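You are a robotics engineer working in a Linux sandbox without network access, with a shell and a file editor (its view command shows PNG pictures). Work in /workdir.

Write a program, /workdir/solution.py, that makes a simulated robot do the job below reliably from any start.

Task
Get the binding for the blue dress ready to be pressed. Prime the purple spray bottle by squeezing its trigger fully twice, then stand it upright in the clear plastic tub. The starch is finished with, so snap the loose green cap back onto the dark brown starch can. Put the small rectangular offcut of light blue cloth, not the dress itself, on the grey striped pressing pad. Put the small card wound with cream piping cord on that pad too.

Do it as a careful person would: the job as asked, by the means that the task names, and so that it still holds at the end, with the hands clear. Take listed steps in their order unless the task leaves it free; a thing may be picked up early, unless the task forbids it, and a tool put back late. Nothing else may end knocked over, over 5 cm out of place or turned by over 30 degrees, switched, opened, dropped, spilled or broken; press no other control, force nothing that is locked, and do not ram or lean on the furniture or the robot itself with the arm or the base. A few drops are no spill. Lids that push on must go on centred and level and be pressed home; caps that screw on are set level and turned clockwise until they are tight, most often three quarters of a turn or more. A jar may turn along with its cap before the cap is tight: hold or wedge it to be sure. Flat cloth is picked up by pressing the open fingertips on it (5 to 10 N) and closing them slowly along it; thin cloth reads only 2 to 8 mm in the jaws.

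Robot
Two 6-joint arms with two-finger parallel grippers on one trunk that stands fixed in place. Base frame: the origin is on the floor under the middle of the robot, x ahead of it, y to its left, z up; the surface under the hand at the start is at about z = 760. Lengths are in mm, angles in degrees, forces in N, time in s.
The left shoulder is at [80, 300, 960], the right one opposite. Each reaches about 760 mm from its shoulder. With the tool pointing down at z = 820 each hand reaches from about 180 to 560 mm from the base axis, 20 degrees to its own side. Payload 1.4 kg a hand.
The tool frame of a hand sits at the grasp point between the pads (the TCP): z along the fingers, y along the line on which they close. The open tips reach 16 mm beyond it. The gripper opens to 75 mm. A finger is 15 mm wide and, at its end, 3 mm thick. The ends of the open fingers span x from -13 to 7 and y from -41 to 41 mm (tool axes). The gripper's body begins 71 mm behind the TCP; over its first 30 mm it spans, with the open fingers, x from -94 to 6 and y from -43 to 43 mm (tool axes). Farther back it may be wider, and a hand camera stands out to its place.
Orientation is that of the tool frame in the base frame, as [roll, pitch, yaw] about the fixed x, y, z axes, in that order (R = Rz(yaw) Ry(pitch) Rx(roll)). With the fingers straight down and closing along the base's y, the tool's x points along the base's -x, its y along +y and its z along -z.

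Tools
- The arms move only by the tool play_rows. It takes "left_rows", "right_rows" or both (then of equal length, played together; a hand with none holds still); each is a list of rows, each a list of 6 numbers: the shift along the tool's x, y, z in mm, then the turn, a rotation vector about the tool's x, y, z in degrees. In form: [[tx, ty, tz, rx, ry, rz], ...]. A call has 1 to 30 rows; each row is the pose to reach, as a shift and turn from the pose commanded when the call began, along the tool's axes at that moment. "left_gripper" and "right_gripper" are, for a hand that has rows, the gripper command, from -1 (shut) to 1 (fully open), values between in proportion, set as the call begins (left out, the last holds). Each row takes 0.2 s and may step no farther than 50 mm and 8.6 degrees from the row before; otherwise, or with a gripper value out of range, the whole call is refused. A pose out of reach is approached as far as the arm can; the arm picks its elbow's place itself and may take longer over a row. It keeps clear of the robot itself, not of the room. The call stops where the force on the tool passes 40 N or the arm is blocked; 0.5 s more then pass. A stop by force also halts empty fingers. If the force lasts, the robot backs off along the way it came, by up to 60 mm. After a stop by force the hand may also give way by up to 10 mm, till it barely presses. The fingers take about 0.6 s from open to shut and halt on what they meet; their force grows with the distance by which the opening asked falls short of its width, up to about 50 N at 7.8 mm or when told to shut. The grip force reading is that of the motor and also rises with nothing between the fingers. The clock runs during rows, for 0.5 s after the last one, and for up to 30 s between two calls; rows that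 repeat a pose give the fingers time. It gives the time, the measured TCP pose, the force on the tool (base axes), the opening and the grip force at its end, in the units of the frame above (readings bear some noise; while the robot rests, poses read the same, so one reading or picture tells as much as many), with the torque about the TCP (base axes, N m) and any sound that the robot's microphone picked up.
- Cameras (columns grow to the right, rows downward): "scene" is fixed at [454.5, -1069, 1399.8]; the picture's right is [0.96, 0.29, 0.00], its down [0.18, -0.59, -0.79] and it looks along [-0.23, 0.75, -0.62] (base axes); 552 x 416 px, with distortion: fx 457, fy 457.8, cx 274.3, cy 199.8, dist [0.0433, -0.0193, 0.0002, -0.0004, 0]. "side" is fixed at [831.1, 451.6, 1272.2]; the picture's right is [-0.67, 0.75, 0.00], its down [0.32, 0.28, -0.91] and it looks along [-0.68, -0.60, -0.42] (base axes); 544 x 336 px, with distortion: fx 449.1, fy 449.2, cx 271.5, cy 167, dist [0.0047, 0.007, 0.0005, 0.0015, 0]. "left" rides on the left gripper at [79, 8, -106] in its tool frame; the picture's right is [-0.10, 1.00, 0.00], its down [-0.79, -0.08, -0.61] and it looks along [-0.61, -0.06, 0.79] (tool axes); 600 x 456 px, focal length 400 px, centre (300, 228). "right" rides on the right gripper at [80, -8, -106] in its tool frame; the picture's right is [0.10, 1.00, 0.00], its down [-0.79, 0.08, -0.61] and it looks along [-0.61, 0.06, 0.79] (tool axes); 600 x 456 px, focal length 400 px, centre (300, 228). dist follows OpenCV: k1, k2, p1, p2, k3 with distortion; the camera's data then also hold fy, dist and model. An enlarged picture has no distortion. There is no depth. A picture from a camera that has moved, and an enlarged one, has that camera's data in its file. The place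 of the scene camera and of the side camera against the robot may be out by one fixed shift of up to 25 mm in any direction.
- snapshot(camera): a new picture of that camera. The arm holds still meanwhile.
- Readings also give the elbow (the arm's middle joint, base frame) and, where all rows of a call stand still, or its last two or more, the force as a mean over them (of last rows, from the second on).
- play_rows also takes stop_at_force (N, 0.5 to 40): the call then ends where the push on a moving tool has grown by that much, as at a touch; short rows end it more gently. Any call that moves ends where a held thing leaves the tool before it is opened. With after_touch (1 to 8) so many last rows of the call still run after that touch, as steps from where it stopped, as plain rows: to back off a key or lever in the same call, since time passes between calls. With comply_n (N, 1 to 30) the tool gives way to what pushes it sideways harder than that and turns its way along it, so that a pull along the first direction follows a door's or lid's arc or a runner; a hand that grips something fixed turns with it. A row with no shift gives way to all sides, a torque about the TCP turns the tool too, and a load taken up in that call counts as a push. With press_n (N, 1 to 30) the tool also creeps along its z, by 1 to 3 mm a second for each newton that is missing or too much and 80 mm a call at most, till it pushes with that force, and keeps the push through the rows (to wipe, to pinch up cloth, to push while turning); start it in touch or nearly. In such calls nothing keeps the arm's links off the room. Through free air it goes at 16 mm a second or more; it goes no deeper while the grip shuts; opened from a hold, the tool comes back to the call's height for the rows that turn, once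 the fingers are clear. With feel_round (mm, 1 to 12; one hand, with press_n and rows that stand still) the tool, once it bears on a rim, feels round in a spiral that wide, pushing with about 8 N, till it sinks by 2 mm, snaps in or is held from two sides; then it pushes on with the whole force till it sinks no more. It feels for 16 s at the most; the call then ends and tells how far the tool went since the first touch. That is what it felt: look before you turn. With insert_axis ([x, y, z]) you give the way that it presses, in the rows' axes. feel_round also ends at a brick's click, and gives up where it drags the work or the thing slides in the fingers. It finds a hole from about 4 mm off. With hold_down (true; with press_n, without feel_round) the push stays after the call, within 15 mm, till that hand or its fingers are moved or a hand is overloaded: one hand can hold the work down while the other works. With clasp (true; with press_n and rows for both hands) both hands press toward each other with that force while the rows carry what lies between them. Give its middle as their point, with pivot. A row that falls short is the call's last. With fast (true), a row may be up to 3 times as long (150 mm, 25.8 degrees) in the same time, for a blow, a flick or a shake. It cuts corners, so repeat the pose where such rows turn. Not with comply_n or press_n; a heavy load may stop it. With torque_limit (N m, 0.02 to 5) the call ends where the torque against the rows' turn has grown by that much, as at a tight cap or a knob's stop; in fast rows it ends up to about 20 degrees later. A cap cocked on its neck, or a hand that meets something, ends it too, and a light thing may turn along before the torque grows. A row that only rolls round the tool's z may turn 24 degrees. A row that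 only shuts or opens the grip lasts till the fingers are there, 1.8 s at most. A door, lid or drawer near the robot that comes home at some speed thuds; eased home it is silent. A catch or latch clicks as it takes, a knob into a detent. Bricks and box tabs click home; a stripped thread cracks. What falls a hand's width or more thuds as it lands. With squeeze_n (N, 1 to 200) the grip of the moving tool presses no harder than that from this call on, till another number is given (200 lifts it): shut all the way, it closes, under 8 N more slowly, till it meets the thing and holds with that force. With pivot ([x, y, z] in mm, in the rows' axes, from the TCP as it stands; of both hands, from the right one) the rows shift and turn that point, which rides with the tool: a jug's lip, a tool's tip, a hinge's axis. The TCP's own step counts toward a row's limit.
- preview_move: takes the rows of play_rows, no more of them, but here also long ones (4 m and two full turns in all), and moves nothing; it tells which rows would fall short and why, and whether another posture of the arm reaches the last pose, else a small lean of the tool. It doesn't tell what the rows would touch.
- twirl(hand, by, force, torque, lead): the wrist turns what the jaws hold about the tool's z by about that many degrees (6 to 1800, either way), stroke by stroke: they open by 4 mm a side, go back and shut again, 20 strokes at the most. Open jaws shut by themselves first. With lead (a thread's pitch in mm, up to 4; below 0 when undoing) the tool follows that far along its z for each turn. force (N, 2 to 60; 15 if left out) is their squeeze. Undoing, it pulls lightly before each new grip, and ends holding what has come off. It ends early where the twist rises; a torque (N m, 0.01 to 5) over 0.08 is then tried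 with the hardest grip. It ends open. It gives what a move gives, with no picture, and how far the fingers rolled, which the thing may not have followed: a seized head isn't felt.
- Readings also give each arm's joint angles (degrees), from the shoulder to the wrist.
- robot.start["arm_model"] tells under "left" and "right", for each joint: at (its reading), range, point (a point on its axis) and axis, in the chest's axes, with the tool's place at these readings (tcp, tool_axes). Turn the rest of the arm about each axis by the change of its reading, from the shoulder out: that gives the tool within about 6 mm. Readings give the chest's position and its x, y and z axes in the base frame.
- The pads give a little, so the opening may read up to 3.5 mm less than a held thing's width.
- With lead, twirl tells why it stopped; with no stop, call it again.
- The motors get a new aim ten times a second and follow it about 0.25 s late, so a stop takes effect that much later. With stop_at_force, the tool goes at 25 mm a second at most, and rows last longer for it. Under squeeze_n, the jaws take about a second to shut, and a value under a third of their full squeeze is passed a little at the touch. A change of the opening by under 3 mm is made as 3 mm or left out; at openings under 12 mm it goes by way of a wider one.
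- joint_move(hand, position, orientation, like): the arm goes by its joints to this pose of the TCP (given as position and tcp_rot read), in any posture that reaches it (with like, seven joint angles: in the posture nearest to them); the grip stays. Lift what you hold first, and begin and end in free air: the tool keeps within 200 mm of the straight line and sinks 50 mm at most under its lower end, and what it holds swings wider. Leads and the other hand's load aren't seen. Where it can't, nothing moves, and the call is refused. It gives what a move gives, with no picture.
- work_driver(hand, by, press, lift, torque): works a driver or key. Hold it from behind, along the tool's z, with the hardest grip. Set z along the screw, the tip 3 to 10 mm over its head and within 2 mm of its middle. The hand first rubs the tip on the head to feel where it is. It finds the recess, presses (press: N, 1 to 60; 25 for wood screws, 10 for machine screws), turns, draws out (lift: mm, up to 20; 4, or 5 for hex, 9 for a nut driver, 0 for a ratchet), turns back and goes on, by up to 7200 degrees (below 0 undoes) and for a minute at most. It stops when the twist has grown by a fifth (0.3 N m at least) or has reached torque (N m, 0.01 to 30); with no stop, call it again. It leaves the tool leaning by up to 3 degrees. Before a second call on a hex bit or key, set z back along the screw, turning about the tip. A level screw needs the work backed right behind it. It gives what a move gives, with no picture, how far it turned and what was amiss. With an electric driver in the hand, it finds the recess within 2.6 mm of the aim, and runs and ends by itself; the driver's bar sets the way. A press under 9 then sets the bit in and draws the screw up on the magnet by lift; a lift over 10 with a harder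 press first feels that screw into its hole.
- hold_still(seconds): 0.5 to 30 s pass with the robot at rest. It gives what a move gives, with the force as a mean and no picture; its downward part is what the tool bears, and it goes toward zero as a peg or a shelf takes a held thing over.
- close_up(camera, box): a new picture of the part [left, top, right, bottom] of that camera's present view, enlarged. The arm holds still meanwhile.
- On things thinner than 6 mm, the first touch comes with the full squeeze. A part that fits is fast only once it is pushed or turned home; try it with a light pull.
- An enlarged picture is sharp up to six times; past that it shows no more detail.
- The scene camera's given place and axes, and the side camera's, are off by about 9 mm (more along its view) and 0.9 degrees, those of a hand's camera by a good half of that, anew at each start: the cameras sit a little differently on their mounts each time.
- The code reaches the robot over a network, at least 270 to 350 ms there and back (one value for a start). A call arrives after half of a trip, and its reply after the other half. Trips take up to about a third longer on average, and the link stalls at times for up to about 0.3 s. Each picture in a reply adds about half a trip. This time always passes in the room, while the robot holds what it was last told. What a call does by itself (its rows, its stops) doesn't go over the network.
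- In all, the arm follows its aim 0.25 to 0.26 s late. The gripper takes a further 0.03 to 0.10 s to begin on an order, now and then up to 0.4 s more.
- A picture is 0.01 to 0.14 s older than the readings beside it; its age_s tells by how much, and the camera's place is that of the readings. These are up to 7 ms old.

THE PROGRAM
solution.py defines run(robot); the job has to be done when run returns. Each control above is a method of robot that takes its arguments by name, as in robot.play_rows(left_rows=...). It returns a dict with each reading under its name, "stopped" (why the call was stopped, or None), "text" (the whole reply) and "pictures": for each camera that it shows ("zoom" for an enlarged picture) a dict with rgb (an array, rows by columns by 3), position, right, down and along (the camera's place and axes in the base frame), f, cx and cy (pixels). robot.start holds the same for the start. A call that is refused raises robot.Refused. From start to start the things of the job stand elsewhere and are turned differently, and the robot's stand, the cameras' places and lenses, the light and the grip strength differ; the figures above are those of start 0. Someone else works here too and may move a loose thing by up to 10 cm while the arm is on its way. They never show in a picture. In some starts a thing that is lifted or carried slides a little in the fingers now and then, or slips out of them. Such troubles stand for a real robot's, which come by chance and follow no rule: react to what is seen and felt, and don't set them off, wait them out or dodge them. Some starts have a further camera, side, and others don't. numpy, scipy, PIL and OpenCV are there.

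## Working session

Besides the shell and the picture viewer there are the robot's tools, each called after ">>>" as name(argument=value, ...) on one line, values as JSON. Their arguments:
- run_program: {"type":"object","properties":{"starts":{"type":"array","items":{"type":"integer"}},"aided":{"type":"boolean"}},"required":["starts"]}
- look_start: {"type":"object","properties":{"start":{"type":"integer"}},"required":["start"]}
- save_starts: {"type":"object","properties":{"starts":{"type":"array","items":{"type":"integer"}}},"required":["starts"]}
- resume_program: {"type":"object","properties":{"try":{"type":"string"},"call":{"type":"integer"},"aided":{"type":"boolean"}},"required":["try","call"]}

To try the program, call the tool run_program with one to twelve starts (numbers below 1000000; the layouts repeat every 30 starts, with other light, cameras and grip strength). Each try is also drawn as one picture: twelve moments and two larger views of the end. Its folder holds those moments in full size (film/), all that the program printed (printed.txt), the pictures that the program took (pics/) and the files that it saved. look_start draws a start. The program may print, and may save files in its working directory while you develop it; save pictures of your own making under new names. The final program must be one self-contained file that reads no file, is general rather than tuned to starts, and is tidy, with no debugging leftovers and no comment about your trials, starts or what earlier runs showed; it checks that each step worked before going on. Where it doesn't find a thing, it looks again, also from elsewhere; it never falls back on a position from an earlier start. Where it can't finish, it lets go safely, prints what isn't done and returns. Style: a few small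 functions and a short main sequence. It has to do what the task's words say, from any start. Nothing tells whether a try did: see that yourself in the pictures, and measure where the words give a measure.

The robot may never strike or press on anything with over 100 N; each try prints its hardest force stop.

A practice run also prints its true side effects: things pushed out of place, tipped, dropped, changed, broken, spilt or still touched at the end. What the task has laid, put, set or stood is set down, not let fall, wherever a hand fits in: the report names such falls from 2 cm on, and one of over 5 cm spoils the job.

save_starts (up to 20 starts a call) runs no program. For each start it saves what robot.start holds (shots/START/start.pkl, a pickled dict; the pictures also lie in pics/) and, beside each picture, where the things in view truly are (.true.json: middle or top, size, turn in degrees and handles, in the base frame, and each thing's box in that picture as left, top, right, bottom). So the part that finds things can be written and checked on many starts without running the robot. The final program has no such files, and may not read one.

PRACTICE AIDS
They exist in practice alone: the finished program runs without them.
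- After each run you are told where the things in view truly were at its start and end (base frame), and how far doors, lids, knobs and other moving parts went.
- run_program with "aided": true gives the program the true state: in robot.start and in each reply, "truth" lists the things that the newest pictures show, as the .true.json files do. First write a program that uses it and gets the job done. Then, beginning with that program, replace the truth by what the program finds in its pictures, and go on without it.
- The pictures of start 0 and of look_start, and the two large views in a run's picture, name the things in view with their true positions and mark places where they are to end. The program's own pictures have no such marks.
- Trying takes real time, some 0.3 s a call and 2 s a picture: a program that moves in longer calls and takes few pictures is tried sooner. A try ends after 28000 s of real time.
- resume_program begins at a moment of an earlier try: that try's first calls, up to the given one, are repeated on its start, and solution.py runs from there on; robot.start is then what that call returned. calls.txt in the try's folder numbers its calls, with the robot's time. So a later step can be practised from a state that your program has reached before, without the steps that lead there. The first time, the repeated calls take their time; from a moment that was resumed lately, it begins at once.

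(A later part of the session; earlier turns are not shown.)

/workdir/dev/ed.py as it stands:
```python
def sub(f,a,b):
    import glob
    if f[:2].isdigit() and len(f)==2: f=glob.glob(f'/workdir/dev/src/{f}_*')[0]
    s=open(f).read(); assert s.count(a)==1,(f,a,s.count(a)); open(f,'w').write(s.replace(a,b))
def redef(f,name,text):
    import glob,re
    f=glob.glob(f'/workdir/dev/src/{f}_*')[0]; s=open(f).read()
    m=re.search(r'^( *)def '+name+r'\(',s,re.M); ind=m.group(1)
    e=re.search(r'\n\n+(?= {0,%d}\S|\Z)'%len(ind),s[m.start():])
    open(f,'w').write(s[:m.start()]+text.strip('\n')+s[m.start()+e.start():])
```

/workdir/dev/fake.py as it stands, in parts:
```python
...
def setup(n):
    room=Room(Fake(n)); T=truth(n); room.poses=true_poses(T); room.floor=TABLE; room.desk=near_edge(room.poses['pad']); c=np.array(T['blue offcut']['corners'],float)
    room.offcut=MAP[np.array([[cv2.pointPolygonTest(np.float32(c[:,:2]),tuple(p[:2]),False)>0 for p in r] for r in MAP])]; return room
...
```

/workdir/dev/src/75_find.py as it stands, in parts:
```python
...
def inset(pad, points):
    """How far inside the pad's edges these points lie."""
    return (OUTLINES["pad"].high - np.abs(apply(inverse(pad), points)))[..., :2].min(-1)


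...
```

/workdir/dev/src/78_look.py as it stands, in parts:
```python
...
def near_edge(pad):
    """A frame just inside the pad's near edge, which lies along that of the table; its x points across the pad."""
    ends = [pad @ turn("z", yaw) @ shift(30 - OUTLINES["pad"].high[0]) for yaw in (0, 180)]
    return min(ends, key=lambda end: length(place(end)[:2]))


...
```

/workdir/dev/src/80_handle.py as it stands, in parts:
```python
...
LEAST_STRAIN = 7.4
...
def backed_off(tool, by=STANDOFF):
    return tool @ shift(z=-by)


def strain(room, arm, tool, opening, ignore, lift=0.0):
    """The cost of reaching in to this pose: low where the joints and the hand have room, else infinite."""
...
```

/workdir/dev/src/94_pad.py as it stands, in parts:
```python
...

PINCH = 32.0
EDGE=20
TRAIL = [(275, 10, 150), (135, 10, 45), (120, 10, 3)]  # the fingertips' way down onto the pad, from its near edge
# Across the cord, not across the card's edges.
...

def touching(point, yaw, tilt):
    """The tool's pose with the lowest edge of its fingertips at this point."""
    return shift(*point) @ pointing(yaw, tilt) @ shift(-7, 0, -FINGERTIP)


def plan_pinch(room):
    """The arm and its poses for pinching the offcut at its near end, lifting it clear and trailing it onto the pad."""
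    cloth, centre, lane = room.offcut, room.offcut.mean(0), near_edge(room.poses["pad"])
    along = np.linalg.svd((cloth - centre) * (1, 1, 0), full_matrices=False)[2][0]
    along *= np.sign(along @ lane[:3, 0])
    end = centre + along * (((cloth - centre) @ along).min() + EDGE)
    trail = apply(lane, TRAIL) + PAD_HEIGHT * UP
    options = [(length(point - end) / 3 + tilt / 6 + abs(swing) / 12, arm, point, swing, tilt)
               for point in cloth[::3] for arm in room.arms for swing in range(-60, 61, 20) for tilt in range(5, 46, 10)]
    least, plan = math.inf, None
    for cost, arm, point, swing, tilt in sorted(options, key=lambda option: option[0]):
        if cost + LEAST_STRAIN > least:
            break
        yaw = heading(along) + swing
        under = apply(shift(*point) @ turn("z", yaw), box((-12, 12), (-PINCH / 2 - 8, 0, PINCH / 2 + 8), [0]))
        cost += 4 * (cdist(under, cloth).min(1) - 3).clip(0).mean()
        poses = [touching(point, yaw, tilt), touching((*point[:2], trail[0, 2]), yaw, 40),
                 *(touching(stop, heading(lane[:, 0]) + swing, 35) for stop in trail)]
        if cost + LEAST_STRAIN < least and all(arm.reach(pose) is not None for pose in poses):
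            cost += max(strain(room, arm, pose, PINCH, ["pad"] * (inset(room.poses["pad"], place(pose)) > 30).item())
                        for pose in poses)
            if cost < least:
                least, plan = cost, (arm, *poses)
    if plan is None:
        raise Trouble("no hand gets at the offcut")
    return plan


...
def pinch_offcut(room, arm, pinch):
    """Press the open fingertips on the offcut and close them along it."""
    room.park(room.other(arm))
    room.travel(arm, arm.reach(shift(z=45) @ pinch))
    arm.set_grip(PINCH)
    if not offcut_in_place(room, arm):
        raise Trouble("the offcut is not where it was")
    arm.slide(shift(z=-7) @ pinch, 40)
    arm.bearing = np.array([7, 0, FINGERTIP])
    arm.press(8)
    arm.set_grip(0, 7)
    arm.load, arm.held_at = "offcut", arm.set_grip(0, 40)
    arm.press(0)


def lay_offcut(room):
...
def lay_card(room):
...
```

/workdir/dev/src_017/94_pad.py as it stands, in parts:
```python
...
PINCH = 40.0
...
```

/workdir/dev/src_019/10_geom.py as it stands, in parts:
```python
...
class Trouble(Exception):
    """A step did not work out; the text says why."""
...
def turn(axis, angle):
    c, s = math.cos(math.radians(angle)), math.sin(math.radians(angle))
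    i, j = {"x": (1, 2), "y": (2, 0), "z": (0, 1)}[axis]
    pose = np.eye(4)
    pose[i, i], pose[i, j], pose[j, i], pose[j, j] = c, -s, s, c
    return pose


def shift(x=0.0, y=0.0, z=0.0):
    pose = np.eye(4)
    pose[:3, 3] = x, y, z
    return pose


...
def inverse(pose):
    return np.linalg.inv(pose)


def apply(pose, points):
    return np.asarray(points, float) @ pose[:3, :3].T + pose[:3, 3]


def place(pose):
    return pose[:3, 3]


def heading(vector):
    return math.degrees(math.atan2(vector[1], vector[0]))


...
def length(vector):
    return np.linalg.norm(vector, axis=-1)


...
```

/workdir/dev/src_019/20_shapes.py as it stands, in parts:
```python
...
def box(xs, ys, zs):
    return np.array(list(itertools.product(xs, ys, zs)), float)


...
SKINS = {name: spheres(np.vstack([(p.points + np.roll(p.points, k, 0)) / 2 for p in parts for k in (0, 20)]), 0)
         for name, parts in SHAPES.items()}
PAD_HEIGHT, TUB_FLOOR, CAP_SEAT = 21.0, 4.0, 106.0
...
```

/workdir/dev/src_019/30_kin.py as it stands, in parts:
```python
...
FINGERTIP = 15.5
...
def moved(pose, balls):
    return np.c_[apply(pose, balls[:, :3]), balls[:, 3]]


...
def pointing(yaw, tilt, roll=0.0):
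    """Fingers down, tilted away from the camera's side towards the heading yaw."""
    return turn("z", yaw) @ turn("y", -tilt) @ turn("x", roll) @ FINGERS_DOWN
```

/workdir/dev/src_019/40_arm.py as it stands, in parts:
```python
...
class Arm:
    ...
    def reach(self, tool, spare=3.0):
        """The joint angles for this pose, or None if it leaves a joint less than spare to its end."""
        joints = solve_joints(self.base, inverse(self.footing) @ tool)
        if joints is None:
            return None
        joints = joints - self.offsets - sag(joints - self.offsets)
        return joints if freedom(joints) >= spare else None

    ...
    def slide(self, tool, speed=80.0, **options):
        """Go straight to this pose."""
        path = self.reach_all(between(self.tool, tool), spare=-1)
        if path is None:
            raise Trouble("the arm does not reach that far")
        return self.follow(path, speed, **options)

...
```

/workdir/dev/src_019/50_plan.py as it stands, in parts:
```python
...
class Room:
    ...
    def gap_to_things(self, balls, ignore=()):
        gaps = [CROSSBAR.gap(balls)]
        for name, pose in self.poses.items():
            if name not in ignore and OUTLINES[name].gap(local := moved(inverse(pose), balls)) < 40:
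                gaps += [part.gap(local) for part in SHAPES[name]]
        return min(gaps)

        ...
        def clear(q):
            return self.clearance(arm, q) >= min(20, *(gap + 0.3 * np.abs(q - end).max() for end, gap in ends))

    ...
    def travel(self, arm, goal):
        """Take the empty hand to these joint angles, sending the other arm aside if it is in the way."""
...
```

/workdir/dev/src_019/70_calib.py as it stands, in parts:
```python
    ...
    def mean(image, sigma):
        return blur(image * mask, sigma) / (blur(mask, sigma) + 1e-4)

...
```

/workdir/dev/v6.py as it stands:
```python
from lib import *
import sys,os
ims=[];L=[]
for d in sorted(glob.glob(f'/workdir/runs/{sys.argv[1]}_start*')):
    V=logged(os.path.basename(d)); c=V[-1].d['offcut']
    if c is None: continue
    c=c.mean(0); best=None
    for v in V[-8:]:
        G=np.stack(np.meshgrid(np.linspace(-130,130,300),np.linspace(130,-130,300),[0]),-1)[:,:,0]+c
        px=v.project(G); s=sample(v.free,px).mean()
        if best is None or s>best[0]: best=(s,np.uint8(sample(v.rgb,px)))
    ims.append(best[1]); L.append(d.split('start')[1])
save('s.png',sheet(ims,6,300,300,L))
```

>>> run_program(starts=[104,127,106,138,135,109,122,121,119])

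```text
start 104: the program ran to its end; ended at 0 s after 0 calls; force stops 0; side effects: none; picture: runs/020_start104/film.png
truly, at the start (base frame, mm): small spray bottle middle [489.0, 164.0, 861.0], turned 8.0 degrees; small spray bottle trigger middle [459.0, 160.0, 918.0], turned to -0.0 degrees (shut 0.0, open 20.0); notions tub top [460.0, 280.0, 764.0], turned -4.0 degrees; starch can middle [379.0, 53.0, 823.0], turned 131.0 degrees; blue offcut middle [655.0, -54.0, 761.0], its own corners [[568.0, -114.0, 761.0], [735.0, -109.0, 767.0], [741.0, -4.0, 760.0], [574.0, -7.0, 760.0]], 100% lying open; pressing pad top [533.0, -260.0, 781.0], turned 0.0 degrees; card of piping cord middle [476.0, 55.0, 775.0], turned -148.0 degrees; marker pen middle [400.0, 600.0, 769.0], turned -90.0 degrees; starch can cap middle [390.0, 140.0, 777.0], turned -90.0 degrees; notions tub middle [460.0, 280.0, 785.0], turned 0.0 degrees; pressing pad middle [533.0, -260.0, 772.0], turned 0.0 degrees
truly, at the end (base frame, mm): small spray bottle middle [489.0, 164.0, 861.0], turned 8.0 degrees; small spray bottle trigger middle [459.0, 160.0, 918.0], turned to -0.0 degrees (shut 0.0, open 20.0); notions tub top [460.0, 280.0, 764.0], turned -4.0 degrees; starch can middle [379.0, 53.0, 823.0], turned 131.0 degrees; blue offcut middle [655.0, -54.0, 761.0], its own corners [[568.0, -114.0, 761.0], [735.0, -109.0, 767.0], [741.0, -4.0, 760.0], [574.0, -7.0, 760.0]], 100% lying open; pressing pad top [533.0, -260.0, 781.0], turned 0.0 degrees; card of piping cord middle [476.0, 55.0, 775.0], turned -148.0 degrees; marker pen middle [400.0, 600.0, 769.0], turned -90.0 degrees; starch can cap middle [390.0, 140.0, 777.0], turned -90.0 degrees; notions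 tub middle [460.0, 280.0, 785.0], turned 0.0 degrees; pressing pad middle [533.0, -260.0, 772.0], turned 0.0 degrees
truly, parts that move: small spray bottle trigger turns from 0 (shut) to 20 (open) degrees: -0 at the start, -0 to -0 on the way, -0 at the end
variant 0

start 127: the program ran to its end; ended at 53 s after 22 calls; force stops 0; side effects: none; picture: runs/020_start127/film.png
truly, at the start (base frame, mm): small spray bottle middle [459.0, 131.0, 861.0], turned -170.0 degrees; small spray bottle trigger middle [489.0, 136.0, 918.0], turned to -0.0 degrees (shut 0.0, open 20.0); notions tub top [410.0, 230.0, 764.0], turned -4.0 degrees; starch can middle [379.0, 8.0, 823.0], turned 128.0 degrees; blue offcut middle [605.0, -104.0, 761.0], its own corners [[518.0, -164.0, 761.0], [685.0, -159.0, 767.0], [691.0, -54.0, 760.0], [524.0, -57.0, 760.0]], 100% lying open; pressing pad top [483.0, -310.0, 781.0], turned 0.0 degrees; card of piping cord middle [423.0, -109.0, 775.0], turned -6.0 degrees; spray button middle [379.0, 8.0, 891.0], slid to -0.0 (shut 0.0, open 2.0); starch can cap middle [340.0, 90.0, 777.0], turned -90.0 degrees; notions tub middle [410.0, 230.0, 785.0], turned 0.0 degrees; pressing pad middle [483.0, -310.0, 772.0], turned 0.0 degrees; marker pen middle [350.0, 550.0, 769.0], turned -90.0 degrees
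truly, at the end (base frame, mm): small spray bottle middle [459.0, 131.0, 861.0], turned -170.0 degrees; small spray bottle trigger middle [489.0, 136.0, 918.0], turned to -0.0 degrees (shut 0.0, open 20.0); notions tub top [410.0, 230.0, 764.0], turned -4.0 degrees; starch can middle [379.0, 8.0, 823.0], turned 128.0 degrees; blue offcut middle [516.0, -299.0, 793.0], its own corners [[438.0, -317.0, 784.0], [591.0, -337.0, 786.0], [565.0, -247.0, 780.0], [475.0, -268.0, 781.0]], 58% lying open; pressing pad top [483.0, -310.0, 781.0], turned 0.0 degrees; card of piping cord middle [423.0, -109.0, 775.0], turned -6.0 degrees; pressing pad middle [483.0, -310.0, 772.0], turned 0.0 degrees; notions tub middle [410.0, 230.0, 785.0], turned 0.0 degrees; starch can cap middle [340.0, 90.0, 777.0], turned -90.0 degrees; sewing machine plug middle [650.0, -500.0, 809.0], turned -90.0 degrees; spray button middle [379.0, 8.0, 891.0], slid to -0.0 (shut 0.0, open 2.0); marker pen middle [350.0, 550.0, 769.0], turned -90.0 degrees
truly, parts that move: small spray bottle trigger turns from 0 (shut) to 20 (open) degrees: -0 at the start, -0 to -0 on the way, -0 at the end; spray button slides from 0 (shut) to 2 (open) mm: -0 at the start, -0 to -0 on the way, -0 at the end; top desk pedestal drawer slides from 0 (shut) to 455 (open) mm: 0 at the start, 0 to 0 on the way, 0 at the end; bobbin cover slides from 0 (shut) to 38 (open) mm: 0 at the start, 0 to 0 on the way, 0 at the end; start button slides from 0 (shut) to 2 (open) mm: -0 at the start, -0 to -0 on the way, -0 at the end; middle desk pedestal drawer slides from 0 (shut) to 455 (open) mm: 0 at the start, 0 to 0 on the way, 0 at the end; reverse lever slides from 0 (shut) to 12 (open) mm: -0 at the start, -0 to -0 on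 the way, -0 at the end; stitch pattern dial turns from 0 (shut) to 90 (open) degrees: 0 at the start, 0 to 0 on the way, 0 at the end
variant 0

start 106: the program ran to its end; ended at 52 s after 22 calls; force stops 0; side effects: none; picture: runs/020_start106/film.png
truly, at the start (base frame, mm): small spray bottle middle [455.0, 171.0, 861.0], turned 0.0 degrees; small spray bottle trigger middle [425.0, 171.0, 918.0], turned to -0.0 degrees (shut 0.0, open 20.0); notions tub top [410.0, 280.0, 764.0], turned -4.0 degrees; starch can middle [438.0, 59.0, 823.0], turned 177.0 degrees; blue offcut middle [605.0, -54.0, 761.0], its own corners [[518.0, -114.0, 761.0], [685.0, -109.0, 767.0], [691.0, -4.0, 760.0], [524.0, -7.0, 760.0]], 100% lying open; pressing pad top [483.0, -260.0, 781.0], turned 0.0 degrees; card of piping cord middle [339.0, -22.0, 775.0], turned 175.0 degrees; spray button middle [438.0, 59.0, 891.0], slid to -0.0 (shut 0.0, open 2.0); starch can cap middle [340.0, 140.0, 777.0], turned -90.0 degrees; marker pen middle [350.0, 600.0, 769.0], turned -90.0 degrees; notions tub middle [410.0, 280.0, 785.0], turned 0.0 degrees; pressing pad middle [483.0, -260.0, 772.0], turned 0.0 degrees
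truly, at the end (base frame, mm): small spray bottle middle [455.0, 171.0, 861.0], turned 0.0 degrees; small spray bottle trigger middle [425.0, 171.0, 918.0], turned to -0.0 degrees (shut 0.0, open 20.0); notions tub top [410.0, 280.0, 764.0], turned -4.0 degrees; starch can middle [438.0, 59.0, 823.0], turned 177.0 degrees; blue offcut middle [509.0, -244.0, 789.0], its own corners [[432.0, -290.0, 788.0], [576.0, -282.0, 783.0], [577.0, -194.0, 780.0], [463.0, -226.0, 781.0]], 69% lying open; pressing pad top [483.0, -260.0, 781.0], turned 0.0 degrees; card of piping cord middle [339.0, -22.0, 775.0], turned 175.0 degrees; pressing pad middle [483.0, -260.0, 772.0], turned 0.0 degrees; spray button middle [438.0, 59.0, 891.0], slid to -0.0 (shut 0.0, open 2.0); starch can cap middle [340.0, 140.0, 777.0], turned -90.0 degrees; notions tub middle [410.0, 280.0, 785.0], turned 0.0 degrees; sewing machine plug middle [650.0, -450.0, 809.0], turned -90.0 degrees; marker pen middle [350.0, 600.0, 769.0], turned -90.0 degrees
truly, parts that move: small spray bottle trigger turns from 0 (shut) to 20 (open) degrees: -0 at the start, -0 to -0 on the way, -0 at the end; spray button slides from 0 (shut) to 2 (open) mm: -0 at the start, -0 to -0 on the way, -0 at the end; top desk pedestal drawer slides from 0 (shut) to 455 (open) mm: 0 at the start, 0 to 0 on the way, 0 at the end; bobbin cover slides from 0 (shut) to 38 (open) mm: 0 at the start, 0 to 0 on the way, 0 at the end; middle desk pedestal drawer slides from 0 (shut) to 455 (open) mm: 0 at the start, 0 to 0 on the way, 0 at the end; stitch pattern dial turns from 0 (shut) to 90 (open) degrees: 0 at the start, 0 to 0 on the way, 0 at the end; stitch length dial turns from 0 (shut) to 180 (open) degrees: 0 at the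 start, 0 to 0 on the way, 0 at the end
variant 0

start 138: the program ran to its end; ended at 0 s after 0 calls; force stops 0; side effects: none; picture: runs/020_start138/film.png
truly, at the start (base frame, mm): small spray bottle middle [533.0, 96.0, 861.0], turned 50.0 degrees; small spray bottle trigger middle [514.0, 73.0, 918.0], turned to -0.0 degrees (shut 0.0, open 20.0); notions tub top [460.0, 230.0, 764.0], turned -4.0 degrees; starch can middle [374.0, -1.0, 823.0], turned -66.0 degrees; blue offcut middle [655.0, -104.0, 761.0], its own corners [[568.0, -164.0, 761.0], [735.0, -159.0, 767.0], [741.0, -54.0, 760.0], [574.0, -57.0, 760.0]], 100% lying open; pressing pad top [533.0, -310.0, 781.0], turned 0.0 degrees; card of piping cord middle [492.0, -108.0, 775.0], turned 20.0 degrees; spray button middle [374.0, -1.0, 891.0], slid to -0.0 (shut 0.0, open 2.0); starch can cap middle [390.0, 90.0, 777.0], turned -90.0 degrees; notions tub middle [460.0, 230.0, 785.0], turned 0.0 degrees; pressing pad middle [533.0, -310.0, 772.0], turned 0.0 degrees
truly, at the end (base frame, mm): small spray bottle middle [533.0, 96.0, 861.0], turned 50.0 degrees; small spray bottle trigger middle [514.0, 73.0, 918.0], turned to -0.0 degrees (shut 0.0, open 20.0); notions tub top [460.0, 230.0, 764.0], turned -4.0 degrees; starch can middle [374.0, -1.0, 823.0], turned -66.0 degrees; blue offcut middle [655.0, -104.0, 761.0], its own corners [[568.0, -164.0, 761.0], [735.0, -159.0, 767.0], [741.0, -54.0, 760.0], [574.0, -57.0, 760.0]], 100% lying open; pressing pad top [533.0, -310.0, 781.0], turned 0.0 degrees; card of piping cord middle [492.0, -108.0, 775.0], turned 20.0 degrees; spray button middle [374.0, -1.0, 891.0], slid to -0.0 (shut 0.0, open 2.0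); starch can cap middle [390.0, 90.0, 777.0], turned -90.0 degrees; notions tub middle [460.0, 230.0, 785.0], turned 0.0 degrees; pressing pad middle [533.0, -310.0, 772.0], turned 0.0 degrees
truly, parts that move: small spray bottle trigger turns from 0 (shut) to 20 (open) degrees: -0 at the start, -0 to -0 on the way, -0 at the end; spray button slides from 0 (shut) to 2 (open) mm: -0 at the start, -0 to -0 on the way, -0 at the end
variant 1

start 135: the program ran to its end; ended at 54 s after 22 calls; force stops 0; side effects: none; picture: runs/020_start135/film.png
truly, at the start (base frame, mm): small spray bottle middle [441.0, 177.0, 861.0], turned -178.0 degrees; small spray bottle trigger middle [471.0, 179.0, 918.0], turned to -0.0 degrees (shut 0.0, open 20.0); notions tub top [410.0, 280.0, 764.0], turned -4.0 degrees; starch can middle [387.0, 38.0, 823.0], turned 127.0 degrees; blue offcut middle [604.0, -53.0, 762.0], its own corners [[515.0, -109.0, 761.0], [682.0, -109.0, 767.0], [690.0, -5.0, 760.0], [532.0, -8.0, 782.0]], 100% lying open; pressing pad top [483.0, -260.0, 781.0], turned 0.0 degrees; card of piping cord middle [498.0, -34.0, 775.0], turned -110.0 degrees; spray button middle [387.0, 38.0, 891.0], slid to -0.0 (shut 0.0, open 2.0); starch can cap middle [340.0, 140.0, 777.0], turned -90.0 degrees; marker pen middle [350.0, 600.0, 769.0], turned -90.0 degrees; notions tub middle [410.0, 280.0, 785.0], turned 0.0 degrees; pressing pad middle [483.0, -260.0, 772.0], turned 0.0 degrees; purple clip jaw middle [350.0, 798.0, 772.0], turned to -0.0 degrees (shut 0.0, open 32.0); fabric clip middle [350.0, 797.0, 764.0], turned -90.0 degrees
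truly, at the end (base frame, mm): small spray bottle middle [441.0, 177.0, 861.0], turned -178.0 degrees; small spray bottle trigger middle [471.0, 179.0, 918.0], turned to -0.0 degrees (shut 0.0, open 20.0); notions tub top [410.0, 280.0, 764.0], turned -4.0 degrees; starch can middle [387.0, 38.0, 823.0], turned 127.0 degrees; blue offcut middle [502.0, -243.0, 793.0], its own corners [[425.0, -242.0, 802.0], [555.0, -270.0, 782.0], [548.0, -217.0, 785.0], [476.0, -225.0, 782.0]], 47% lying open; pressing pad top [483.0, -260.0, 781.0], turned 0.0 degrees; card of piping cord middle [498.0, -34.0, 775.0], turned -110.0 degrees; spray button middle [387.0, 38.0, 891.0], slid to -0.0 (shut 0.0, open 2.0); pressing pad middle [483.0, -260.0, 772.0], turned 0.0 degrees; starch can cap middle [340.0, 140.0, 777.0], turned -90.0 degrees; notions tub middle [410.0, 280.0, 785.0], turned 0.0 degrees; sewing machine plug middle [650.0, -450.0, 809.0], turned -90.0 degrees; marker pen middle [350.0, 600.0, 769.0], turned -90.0 degrees
truly, parts that move: small spray bottle trigger turns from 0 (shut) to 20 (open) degrees: -0 at the start, -0 to -0 on the way, -0 at the end; spray button slides from 0 (shut) to 2 (open) mm: -0 at the start, -0 to -0 on the way, -0 at the end; purple clip jaw turns from 0 (shut) to 32 (open) degrees: -0 at the start, -0 to -0 on the way, -0 at the end; top desk pedestal drawer slides from 0 (shut) to 455 (open) mm: 0 at the start, 0 to 0 on the way, 0 at the end; bobbin cover slides from 0 (shut) to 38 (open) mm: 0 at the start, 0 to 0 on the way, 0 at the end; middle desk pedestal drawer slides from 0 (shut) to 455 (open) mm: 0 at the start, 0 to 0 on the way, 0 at the end
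variant 1

start 109: the program ran to its end; ended at 26 s after 12 calls; force stops 0; side effects: none; picture: runs/020_start109/film.png
truly, at the start (base frame, mm): small spray bottle middle [481.0, 66.0, 861.0], turned -11.0 degrees; small spray bottle trigger middle [452.0, 71.0, 918.0], turned to -0.0 degrees (shut 0.0, open 20.0); notions tub top [410.0, 180.0, 764.0], turned -4.0 degrees; starch can middle [320.0, -58.0, 823.0], turned 25.0 degrees; blue offcut middle [605.0, -154.0, 761.0], its own corners [[518.0, -214.0, 761.0], [685.0, -209.0, 767.0], [691.0, -104.0, 760.0], [524.0, -107.0, 760.0]], 100% lying open; pressing pad top [483.0, -360.0, 781.0], turned 0.0 degrees; card of piping cord middle [451.0, -99.0, 775.0], turned 0.0 degrees; spray button middle [320.0, -58.0, 891.0], slid to -0.0 (shut 0.0, open 2.0); starch can cap middle [340.0, 40.0, 777.0], turned -90.0 degrees; notions tub middle [410.0, 180.0, 785.0], turned 0.0 degrees; pressing pad middle [483.0, -360.0, 772.0], turned 0.0 degrees; marker pen middle [350.0, 500.0, 769.0], turned -90.0 degrees
truly, at the end (base frame, mm): small spray bottle middle [481.0, 66.0, 861.0], turned -11.0 degrees; small spray bottle trigger middle [452.0, 71.0, 918.0], turned to -0.0 degrees (shut 0.0, open 20.0); notions tub top [410.0, 180.0, 764.0], turned -4.0 degrees; starch can middle [320.0, -58.0, 823.0], turned 25.0 degrees; blue offcut middle [602.0, -154.0, 761.0], its own corners [[513.0, -208.0, 762.0], [680.0, -210.0, 766.0], [688.0, -105.0, 760.0], [522.0, -109.0, 760.0]], 100% lying open; pressing pad top [483.0, -360.0, 781.0], turned 0.0 degrees; card of piping cord middle [451.0, -99.0, 775.0], turned 0.0 degrees; pressing pad middle [483.0, -360.0, 772.0], turned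 0.0 degrees; spray button middle [320.0, -58.0, 891.0], slid to -0.0 (shut 0.0, open 2.0); starch can cap middle [340.0, 40.0, 777.0], turned -90.0 degrees; top desk pedestal drawer middle [573.0, -140.0, 503.0], slid to 0.0 (shut 0.0, open 455.0); notions tub middle [410.0, 180.0, 785.0], turned 0.0 degrees; marker pen middle [350.0, 500.0, 769.0], turned -90.0 degrees; sewing machine plug middle [650.0, -550.0, 809.0], turned -90.0 degrees; bobbin cover middle [943.0, -174.0, 833.0], slid to 0.0 (shut 0.0, open 38.0); start button middle [958.0, -155.0, 931.0], slid to -0.0 (shut 0.0, open 2.0)
truly, parts that move: small spray bottle trigger turns from 0 (shut) to 20 (open) degrees: -0 at the start, -0 to -0 on the way, -0 at the end; spray button slides from 0 (shut) to 2 (open) mm: -0 at the start, -0 to -0 on the way, -0 at the end; top desk pedestal drawer slides from 0 (shut) to 455 (open) mm: 0 at the start, 0 to 0 on the way, 0 at the end; bobbin cover slides from 0 (shut) to 38 (open) mm: 0 at the start, 0 to 0 on the way, 0 at the end; start button slides from 0 (shut) to 2 (open) mm: -0 at the start, -0 to -0 on the way, -0 at the end; middle desk pedestal drawer slides from 0 (shut) to 455 (open) mm: 0 at the start, 0 to 0 on the way, 0 at the end
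variant 1

start 122: the program ran to its end; ended at 0 s after 0 calls; force stops 0; side effects: none; picture: runs/020_start122/film.png
truly, at the start (base frame, mm): small spray bottle middle [512.0, 42.0, 861.0], turned -124.0 degrees; small spray bottle trigger middle [529.0, 66.0, 918.0], turned to -0.0 degrees (shut 0.0, open 20.0); notions tub top [460.0, 230.0, 764.0], turned -4.0 degrees; starch can middle [398.0, 1.0, 823.0], turned 113.0 degrees; blue offcut middle [655.0, -104.0, 761.0], its own corners [[568.0, -164.0, 761.0], [735.0, -159.0, 767.0], [741.0, -54.0, 760.0], [574.0, -57.0, 760.0]], 100% lying open; pressing pad top [533.0, -310.0, 781.0], turned 0.0 degrees; card of piping cord middle [447.0, -89.0, 775.0], turned -95.0 degrees; spray button middle [398.0, 1.0, 891.0], slid to -0.0 (shut 0.0, open 2.0); marker pen middle [400.0, 550.0, 769.0], turned -90.0 degrees; starch can cap middle [390.0, 90.0, 777.0], turned -90.0 degrees; pressing pad middle [533.0, -310.0, 772.0], turned 0.0 degrees; notions tub middle [460.0, 230.0, 785.0], turned 0.0 degrees; purple clip jaw middle [400.0, 748.0, 772.0], turned to -0.0 degrees (shut 0.0, open 32.0); fabric clip middle [400.0, 747.0, 764.0], turned -90.0 degrees
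truly, at the end (base frame, mm): small spray bottle middle [512.0, 42.0, 861.0], turned -124.0 degrees; small spray bottle trigger middle [529.0, 66.0, 918.0], turned to -0.0 degrees (shut 0.0, open 20.0); notions tub top [460.0, 230.0, 764.0], turned -4.0 degrees; starch can middle [398.0, 1.0, 823.0], turned 113.0 degrees; blue offcut middle [655.0, -104.0, 761.0], its own corners [[568.0, -164.0, 761.0], [735.0, -159.0, 767.0], [741.0, -54.0, 760.0], [574.0, -57.0, 760.0]], 100% lying open; pressing pad top [533.0, -310.0, 781.0], turned 0.0 degrees; card of piping cord middle [447.0, -89.0, 775.0], turned -95.0 degrees; spray button middle [398.0, 1.0, 891.0], slid to -0.0 (shut 0.0, open 2.0); marker pen middle [400.0, 550.0, 769.0], turned -90.0 degrees; starch can cap middle [390.0, 90.0, 777.0], turned -90.0 degrees; pressing pad middle [533.0, -310.0, 772.0], turned 0.0 degrees; notions tub middle [460.0, 230.0, 785.0], turned 0.0 degrees; purple clip jaw middle [400.0, 748.0, 772.0], turned to -0.0 degrees (shut 0.0, open 32.0); fabric clip middle [400.0, 747.0, 764.0], turned -90.0 degrees
truly, parts that move: small spray bottle trigger turns from 0 (shut) to 20 (open) degrees: -0 at the start, -0 to -0 on the way, -0 at the end; spray button slides from 0 (shut) to 2 (open) mm: -0 at the start, -0 to -0 on the way, -0 at the end; purple clip jaw turns from 0 (shut) to 32 (open) degrees: -0 at the start, -0 to -0 on the way, -0 at the end
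variant 2

start 121: the program ran to its end; ended at 51 s after 22 calls; force stops 0; side effects: none; picture: runs/020_start121/film.png
truly, at the start (base frame, mm): small spray bottle middle [435.0, 185.0, 861.0], turned -178.0 degrees; small spray bottle trigger middle [465.0, 186.0, 918.0], turned to -0.0 degrees (shut 0.0, open 20.0); notions tub top [410.0, 280.0, 764.0], turned -4.0 degrees; starch can middle [337.0, 21.0, 823.0], turned 2.0 degrees; blue offcut middle [605.0, -54.0, 761.0], its own corners [[518.0, -114.0, 761.0], [685.0, -109.0, 767.0], [691.0, -4.0, 760.0], [524.0, -7.0, 760.0]], 100% lying open; pressing pad top [483.0, -260.0, 781.0], turned 0.0 degrees; card of piping cord middle [441.0, 55.0, 775.0], turned 168.0 degrees; spray button middle [337.0, 21.0, 891.0], slid to -0.0 (shut 0.0, open 2.0); starch can cap middle [340.0, 140.0, 777.0], turned -90.0 degrees; notions tub middle [410.0, 280.0, 785.0], turned 0.0 degrees; pressing pad middle [483.0, -260.0, 772.0], turned 0.0 degrees
truly, at the end (base frame, mm): small spray bottle middle [435.0, 185.0, 861.0], turned -178.0 degrees; small spray bottle trigger middle [465.0, 186.0, 918.0], turned to -0.0 degrees (shut 0.0, open 20.0); notions tub top [410.0, 280.0, 764.0], turned -4.0 degrees; starch can middle [337.0, 21.0, 823.0], turned 2.0 degrees; blue offcut middle [505.0, -246.0, 786.0], its own corners [[414.0, -285.0, 786.0], [576.0, -280.0, 792.0], [570.0, -181.0, 782.0], [470.0, -227.0, 781.0]], 73% lying open; pressing pad top [483.0, -260.0, 781.0], turned 0.0 degrees; card of piping cord middle [441.0, 55.0, 775.0], turned 168.0 degrees; pressing pad middle [483.0, -260.0, 772.0], turned 0.0 degrees; starch can cap middle [340.0, 140.0, 777.0], turned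 -90.0 degrees; sewing machine plug middle [650.0, -450.0, 809.0], turned -90.0 degrees; spray button middle [337.0, 21.0, 891.0], slid to -0.0 (shut 0.0, open 2.0); notions tub middle [410.0, 280.0, 785.0], turned 0.0 degrees
truly, parts that move: small spray bottle trigger turns from 0 (shut) to 20 (open) degrees: -0 at the start, -0 to -0 on the way, -0 at the end; spray button slides from 0 (shut) to 2 (open) mm: -0 at the start, -0 to -0 on the way, -0 at the end; top desk pedestal drawer slides from 0 (shut) to 455 (open) mm: 0 at the start, 0 to 0 on the way, 0 at the end; stitch length dial turns from 0 (shut) to 180 (open) degrees: 0 at the start, 0 to 0 on the way, 0 at the end
variant 2

start 119: the program ran to its end; ended at 53 s after 22 calls; force stops 0; side effects: none; picture: runs/020_start119/film.png
truly, at the start (base frame, mm): small spray bottle middle [424.0, 37.0, 861.0], turned 27.0 degrees; small spray bottle trigger middle [397.0, 23.0, 918.0], turned to -0.0 degrees (shut 0.0, open 20.0); notions tub top [360.0, 230.0, 764.0], turned -4.0 degrees; starch can middle [281.0, -98.0, 823.0], turned -162.0 degrees; blue offcut middle [555.0, -104.0, 761.0], its own corners [[468.0, -164.0, 761.0], [635.0, -159.0, 767.0], [641.0, -54.0, 760.0], [474.0, -57.0, 760.0]], 100% lying open; pressing pad top [433.0, -310.0, 781.0], turned 0.0 degrees; card of piping cord middle [420.0, -99.0, 775.0], turned 141.0 degrees; spray button middle [281.0, -98.0, 891.0], slid to -0.0 (shut 0.0, open 2.0); starch can cap middle [290.0, 90.0, 777.0], turned -90.0 degrees; notions tub middle [360.0, 230.0, 785.0], turned 0.0 degrees; pressing pad middle [433.0, -310.0, 772.0], turned 0.0 degrees
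truly, at the end (base frame, mm): small spray bottle middle [424.0, 37.0, 861.0], turned 27.0 degrees; small spray bottle trigger middle [397.0, 23.0, 918.0], turned to -0.0 degrees (shut 0.0, open 20.0); notions tub top [360.0, 230.0, 764.0], turned -4.0 degrees; starch can middle [281.0, -98.0, 823.0], turned -162.0 degrees; blue offcut middle [466.0, -310.0, 787.0], its own corners [[376.0, -324.0, 782.0], [530.0, -368.0, 788.0], [547.0, -266.0, 781.0], [421.0, -314.0, 784.0]], 72% lying open; pressing pad top [433.0, -310.0, 781.0], turned 0.0 degrees; card of piping cord middle [420.0, -99.0, 775.0], turned 141.0 degrees; spray button middle [281.0, -98.0, 891.0], slid to -0.0 (shut 0.0, open 2.0); pressing pad middle [433.0, -310.0, 772.0], turned 0.0 degrees; notions tub middle [360.0, 230.0, 785.0], turned 0.0 degrees; starch can cap middle [290.0, 90.0, 777.0], turned -90.0 degrees; sewing machine plug middle [600.0, -500.0, 809.0], turned -90.0 degrees; marker pen middle [300.0, 550.0, 769.0], turned -90.0 degrees
truly, parts that move: small spray bottle trigger turns from 0 (shut) to 20 (open) degrees: -0 at the start, -0 to -0 on the way, -0 at the end; spray button slides from 0 (shut) to 2 (open) mm: -0 at the start, -0 to -0 on the way, -0 at the end; top desk pedestal drawer slides from 0 (shut) to 455 (open) mm: 0 at the start, 0 to 0 on the way, 0 at the end; bobbin cover slides from 0 (shut) to 38 (open) mm: 0 at the start, 0 to 0 on the way, 0 at the end; start button slides from 0 (shut) to 2 (open) mm: -0 at the start, -0 to -0 on the way, -0 at the end; stitch length dial turns from 0 (shut) to 180 (open) degrees: 0 at the start, 0 to 0 on the way, 0 at the end; stitch pattern dial turns from 0 (shut) to 90 (open) degrees: 0 at the start, 0 to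 0 on the way, 0 at the end; reverse lever slides from 0 (shut) to 12 (open) mm: -0 at the start, -0 to -0 on the way, -0 at the end
variant 2
```

```bash
cd /workdir/dev; python v6.py 020; grep -hE 'grip|TROUBLE' /workdir/runs/020*/log.txt | tr '\n' ';'
```

```text
0 TROUBLE in plan_pinch no hand gets at the offcut;17   grip 1.9 7.6;19   grip 1.9 32.2;17   grip 2.0 8.0;18   grip 1.6 33.9;16   grip 2.3 5.2;18   grip 1.8 33.0;0 TROUBLE in plan_pinch no hand gets at the offcut;19   grip 1.9 7.8;20   grip 1.6 32.7;20   grip 2.0 7.5;21   grip 1.7 33.5;0 TROUBLE in plan_pinch no hand gets at the offcut;Traceback (most recent call last):
  File "/workdir/dev/v6.py", line 5, in <module>
    V=logged(os.path.basename(d)); c=V[-1].d['offcut']
                                     ~^^^^
IndexError: list index out of range
```

View /workdir/view/s.png

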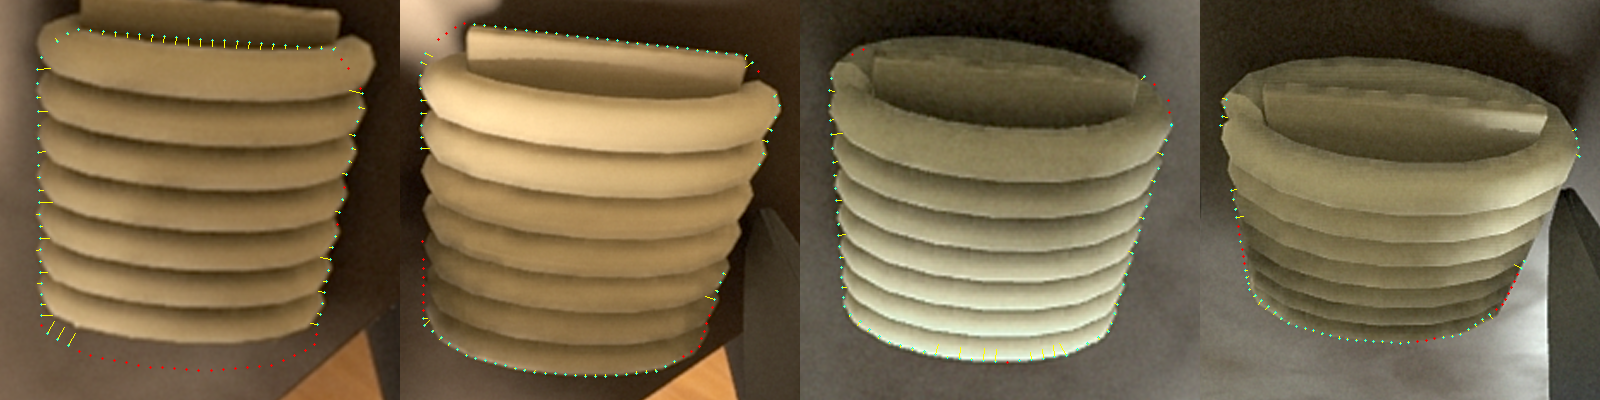

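```bash
cd /workdir/dev; cat > /tmp/e1.py <<'EOF'
import sys; sys.path.insert(0,'/workdir/dev')
from ed import *
redef('94','touching','''
def touching(room, arm, point, yaw):
    """The easiest pose of the tool with the lowest edge of its fingertips at this point, and its cost."""
    ignore = ["pad"] if inset(room.poses["pad"], point) > 20 else []
    poses = {tilt: shift(*point) @ pointing(yaw, tilt) @ shift(-7, 0, -FINGERTIP) for tilt in range(5, 66, 10)}
    return min(((pose, strain(room, arm, pose, PINCH, ignore) + abs(tilt - 25) / 8) for tilt, pose in poses.items()),
               key=lambda option: option[1])
''')
redef('94','plan_pinch','''
def plan_pinch(room):
    """The arm and its poses for pinching the offcut at its near end, lifting it clear and trailing it onto the pad."""
    cloth, centre, lane = room.offcut, room.offcut.mean(0), near_edge(room.poses["pad"])
    along = np.linalg.svd((cloth - centre) * (1, 1, 0), full_matrices=False)[2][0]
    along *= math.copysign(1, along @ lane[:3, 0])
    end = centre + along * (((cloth - centre) @ along).min() + 22)
    over, goal = apply(lane, [(275, 10, PAD_HEIGHT + 150), (120, 10, PAD_HEIGHT + 3)])
    options = []
    for point, swing in itertools.product(cloth[::5], range(-80, 81, 20)):
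        pads = apply(shift(*point) @ turn("z", heading(along) + swing), box((-12, 12), np.linspace(-25, 25, 3), [0]))
        cost = length(point - end) / 3 + abs(swing) / 12 + 4 * (cdist(pads, cloth).min(1) - 3).clip(0).mean()
        options += [(cost, arm, point, swing) for arm in room.arms]
    least, plan = 150, None
    for cost, arm, point, swing in sorted(options, key=lambda option: option[0]):
        poses = []
        for stop, way in ((point, along), (np.r_[point[:2], over[2]], along), (over, lane[:, 0]), (goal, lane[:, 0])):
            if cost < least:
                pose, effort = touching(room, arm, stop, heading(way) + swing)
                poses, cost = [*poses, pose], cost + effort - LEAST_STRAIN
        if cost < least:
            least, plan = cost, (arm, *poses)
    if plan is None:
        raise Trouble("no hand gets at the offcut")
    return plan
''')
sub('94','''PINCH = 32.0
EDGE=20
TRAIL = [(275, 10, 150), (135, 10, 45), (120, 10, 3)]  # the fingertips' way down onto the pad, from its near edge''','PINCH = 34.0')
sub('94','room.travel(arm, arm.reach(shift(z=45) @ pinch))','room.travel(arm, arm.reach(backed_off(pinch)))')
sub('94','''    arm.slide(shift(z=-7) @ pinch, 40)''','''    arm.slide(shift(z=12) @ pinch, 60)
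    arm.slide(shift(z=-7) @ pinch, 40)''')
EOF
python /tmp/e1.py; cat > mc.py <<'EOF'
import sys
sys.argv,args=sys.argv[:1],sys.argv[1:]
exec(open('/workdir/dev/fake.py').read().split("if __name__")[0])
rng=np.random.default_rng(int(args[1]))
for n in eval(args[0]):
  for rep in range(int(args[2])):
    room=setup(n); OUT.clear(); t=time.time(); P=room.poses
    P['bottle']=P['tub']@shift(z=4); P['cap']=P['can']@shift(z=106)
    if rep:
        room.offcut=room.offcut-room.offcut.mean(0)+apply(near_edge(P['pad']),(180,10,21))
        while True:
            c=shift(*apply(turn('z',rng.uniform(0,360)),(rng.uniform(30,100),0,0)))@P['card']@turn('z',rng.uniform(-20,20))
            if room.gap_to_things(moved(c,SKINS['card']),['card'])>2 and apply(inverse(room.desk),place(c))[0]>-30: break
        P['card']=c
    try:
        if not rep: lay_offcut(room)
        lay_card(room)
    except Trouble as e: OUT.append(f"!!{e} {place(P['card'])} {heading(P['card'][:,0]):.0f}")
    if not rep or len(OUT)!=2 or '!!' in OUT[-1]: print(n,rep,*OUT,f'{time.time()-t:.0f}s',flush=True)
EOF
export OMP_NUM_THREADS=1 OPENBLAS_NUM_THREADS=1; (python mc.py "range(0,15)" 1 9 > /tmp/a.txt 2>&1 & python mc.py "range(15,30)" 2 9 > /tmp/b.txt 2>&1; wait); cat /tmp/a.txt /tmp/b.txt
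```

```text
0 0 cloR5/f48 carR20/g16/f39 h75 7s
0 2 carR20/g13/f32 carR0/g22/f46 h38 5s
0 4 !!no hand can move the card from where it is [ 209. -324.  760.] 121 2s
0 5 !!no hand can move the card from where it is [ 212. -388.  760.] 125 2s
1 0 cloR25/f47 carR20/g13/f31 h68 2s
1 6 carL28/g4/f46 carR20/g18/f20 h74 4s
1 8 carL20/g31/f37 carL30/g35/f65 h88 5s
2 0 cloR25/f37 carR30/g28/f58 h37 2s
3 0 cloR25/f62 carR0/g40/f38 h37 2s
4 0 cloR15/f43 carR0/g40/f38 h41 2s
5 0 cloR15/f38 carR10/g14/f49 h37 5s
6 0 cloR25/f43 carR0/g40/f26 h38 2s
7 0 cloR25/f56 carR20/g11/f65 h37 1s
7 1 carR20/g9/f43 carR0/g25/f34 h37 3s
8 0 cloR25/f62 carR10/g20/f60 h37 2s
9 0 cloR35/f54 carR10/g20/f43 h37 3s
10 0 cloR25/f56 carR10/g29/f14 h37 2s
10 7 carL20/g-1/f66 carL40/g24/f56 h117 8s
11 0 cloR35/f50 carR30/g36/f33 h37 4s
12 0 cloR15/f32 carR10/g30/f35 h56 4s
12 2 carR28/g-3/f29 carR0/g30/f29 h88 5s
12 5 carL44/g-2/f45 carR20/g38/f42 h75 4s
13 0 cloR25/f43 carR30/g29/f27 h37 2s
14 0 cloR35/f50 carR20/g26/f16 h37 4s
14 1 carR44/g23/f29 carR41/g24/f35 h37 4s
14 3 carL28/g17/f55 carL40/g15/f66 h114 5s
14 6 carL20/g11/f28 carR31/g15/f12 h101 7s
15 0 cloR25/f43 carR20/g31/f41 h37 5s
16 0 cloR25/f47 carR10/g37/f9 h37 1s
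16 1 !!no hand can move the card from where it is [370. -79. 760.] -177 2s
17 0 cloR25/f27 carR20/g29/f26 h37 5s
17 4 carR41/g19/f22 carR10/g20/f34 h37 3s
17 5 carR28/g10/f59 carR20/g32/f22 h37 2s
17 8 carR41/g29/f12 carR20/g12/f44 h37 54s
18 0 cloR25/f37 carR10/g18/f37 h37 2s
18 4 carR44/g-3/f44 carR20/g38/f48 h37 4s
18 6 carR20/g8/f51 carR10/g28/f38 h37 2s
19 0 cloR25/f60 carR0/g23/f28 h37 2s
20 0 cloR35/f50 carR30/g35/f58 h39 3s
21 0 cloR25/f59 carR0/g29/f37 h37 2s
22 0 cloR25/f47 carR10/g28/f10 h37 2s
22 2 carL44/g-3/f49 carL30/g36/f34 h91 6s
23 0 cloR15/f41 carR0/g11/f32 h38 4s
23 6 carR44/g-3/f33 carR0/g32/f30 h37 4s
24 0 cloR15/f17 carR0/g37/f44 h38 4s
25 0 cloR15/f35 carR20/g38/f46 h39 5s
25 8 carR20/g11/f27 carR10/g30/f41 h38 3s
26 0 cloR25/f59 carR10/g26/f49 h37 1s
27 0 cloR25/f37 carL28/g23/f14 carR30/g36/f34 h86 8s
27 1 carL40/g31/f13 carR30/g36/f34 h87 4s
27 7 carR28/g8/f56 carR40/g33/f37 h113 4s
28 0 cloR25/f47 carR10/g40/f39 h38 1s
29 0 cloR25/f62 carR10/g25/f47 h46 3s
29 4 carR44/g-8/f34 carR0/g40/f37 h37 3s
```

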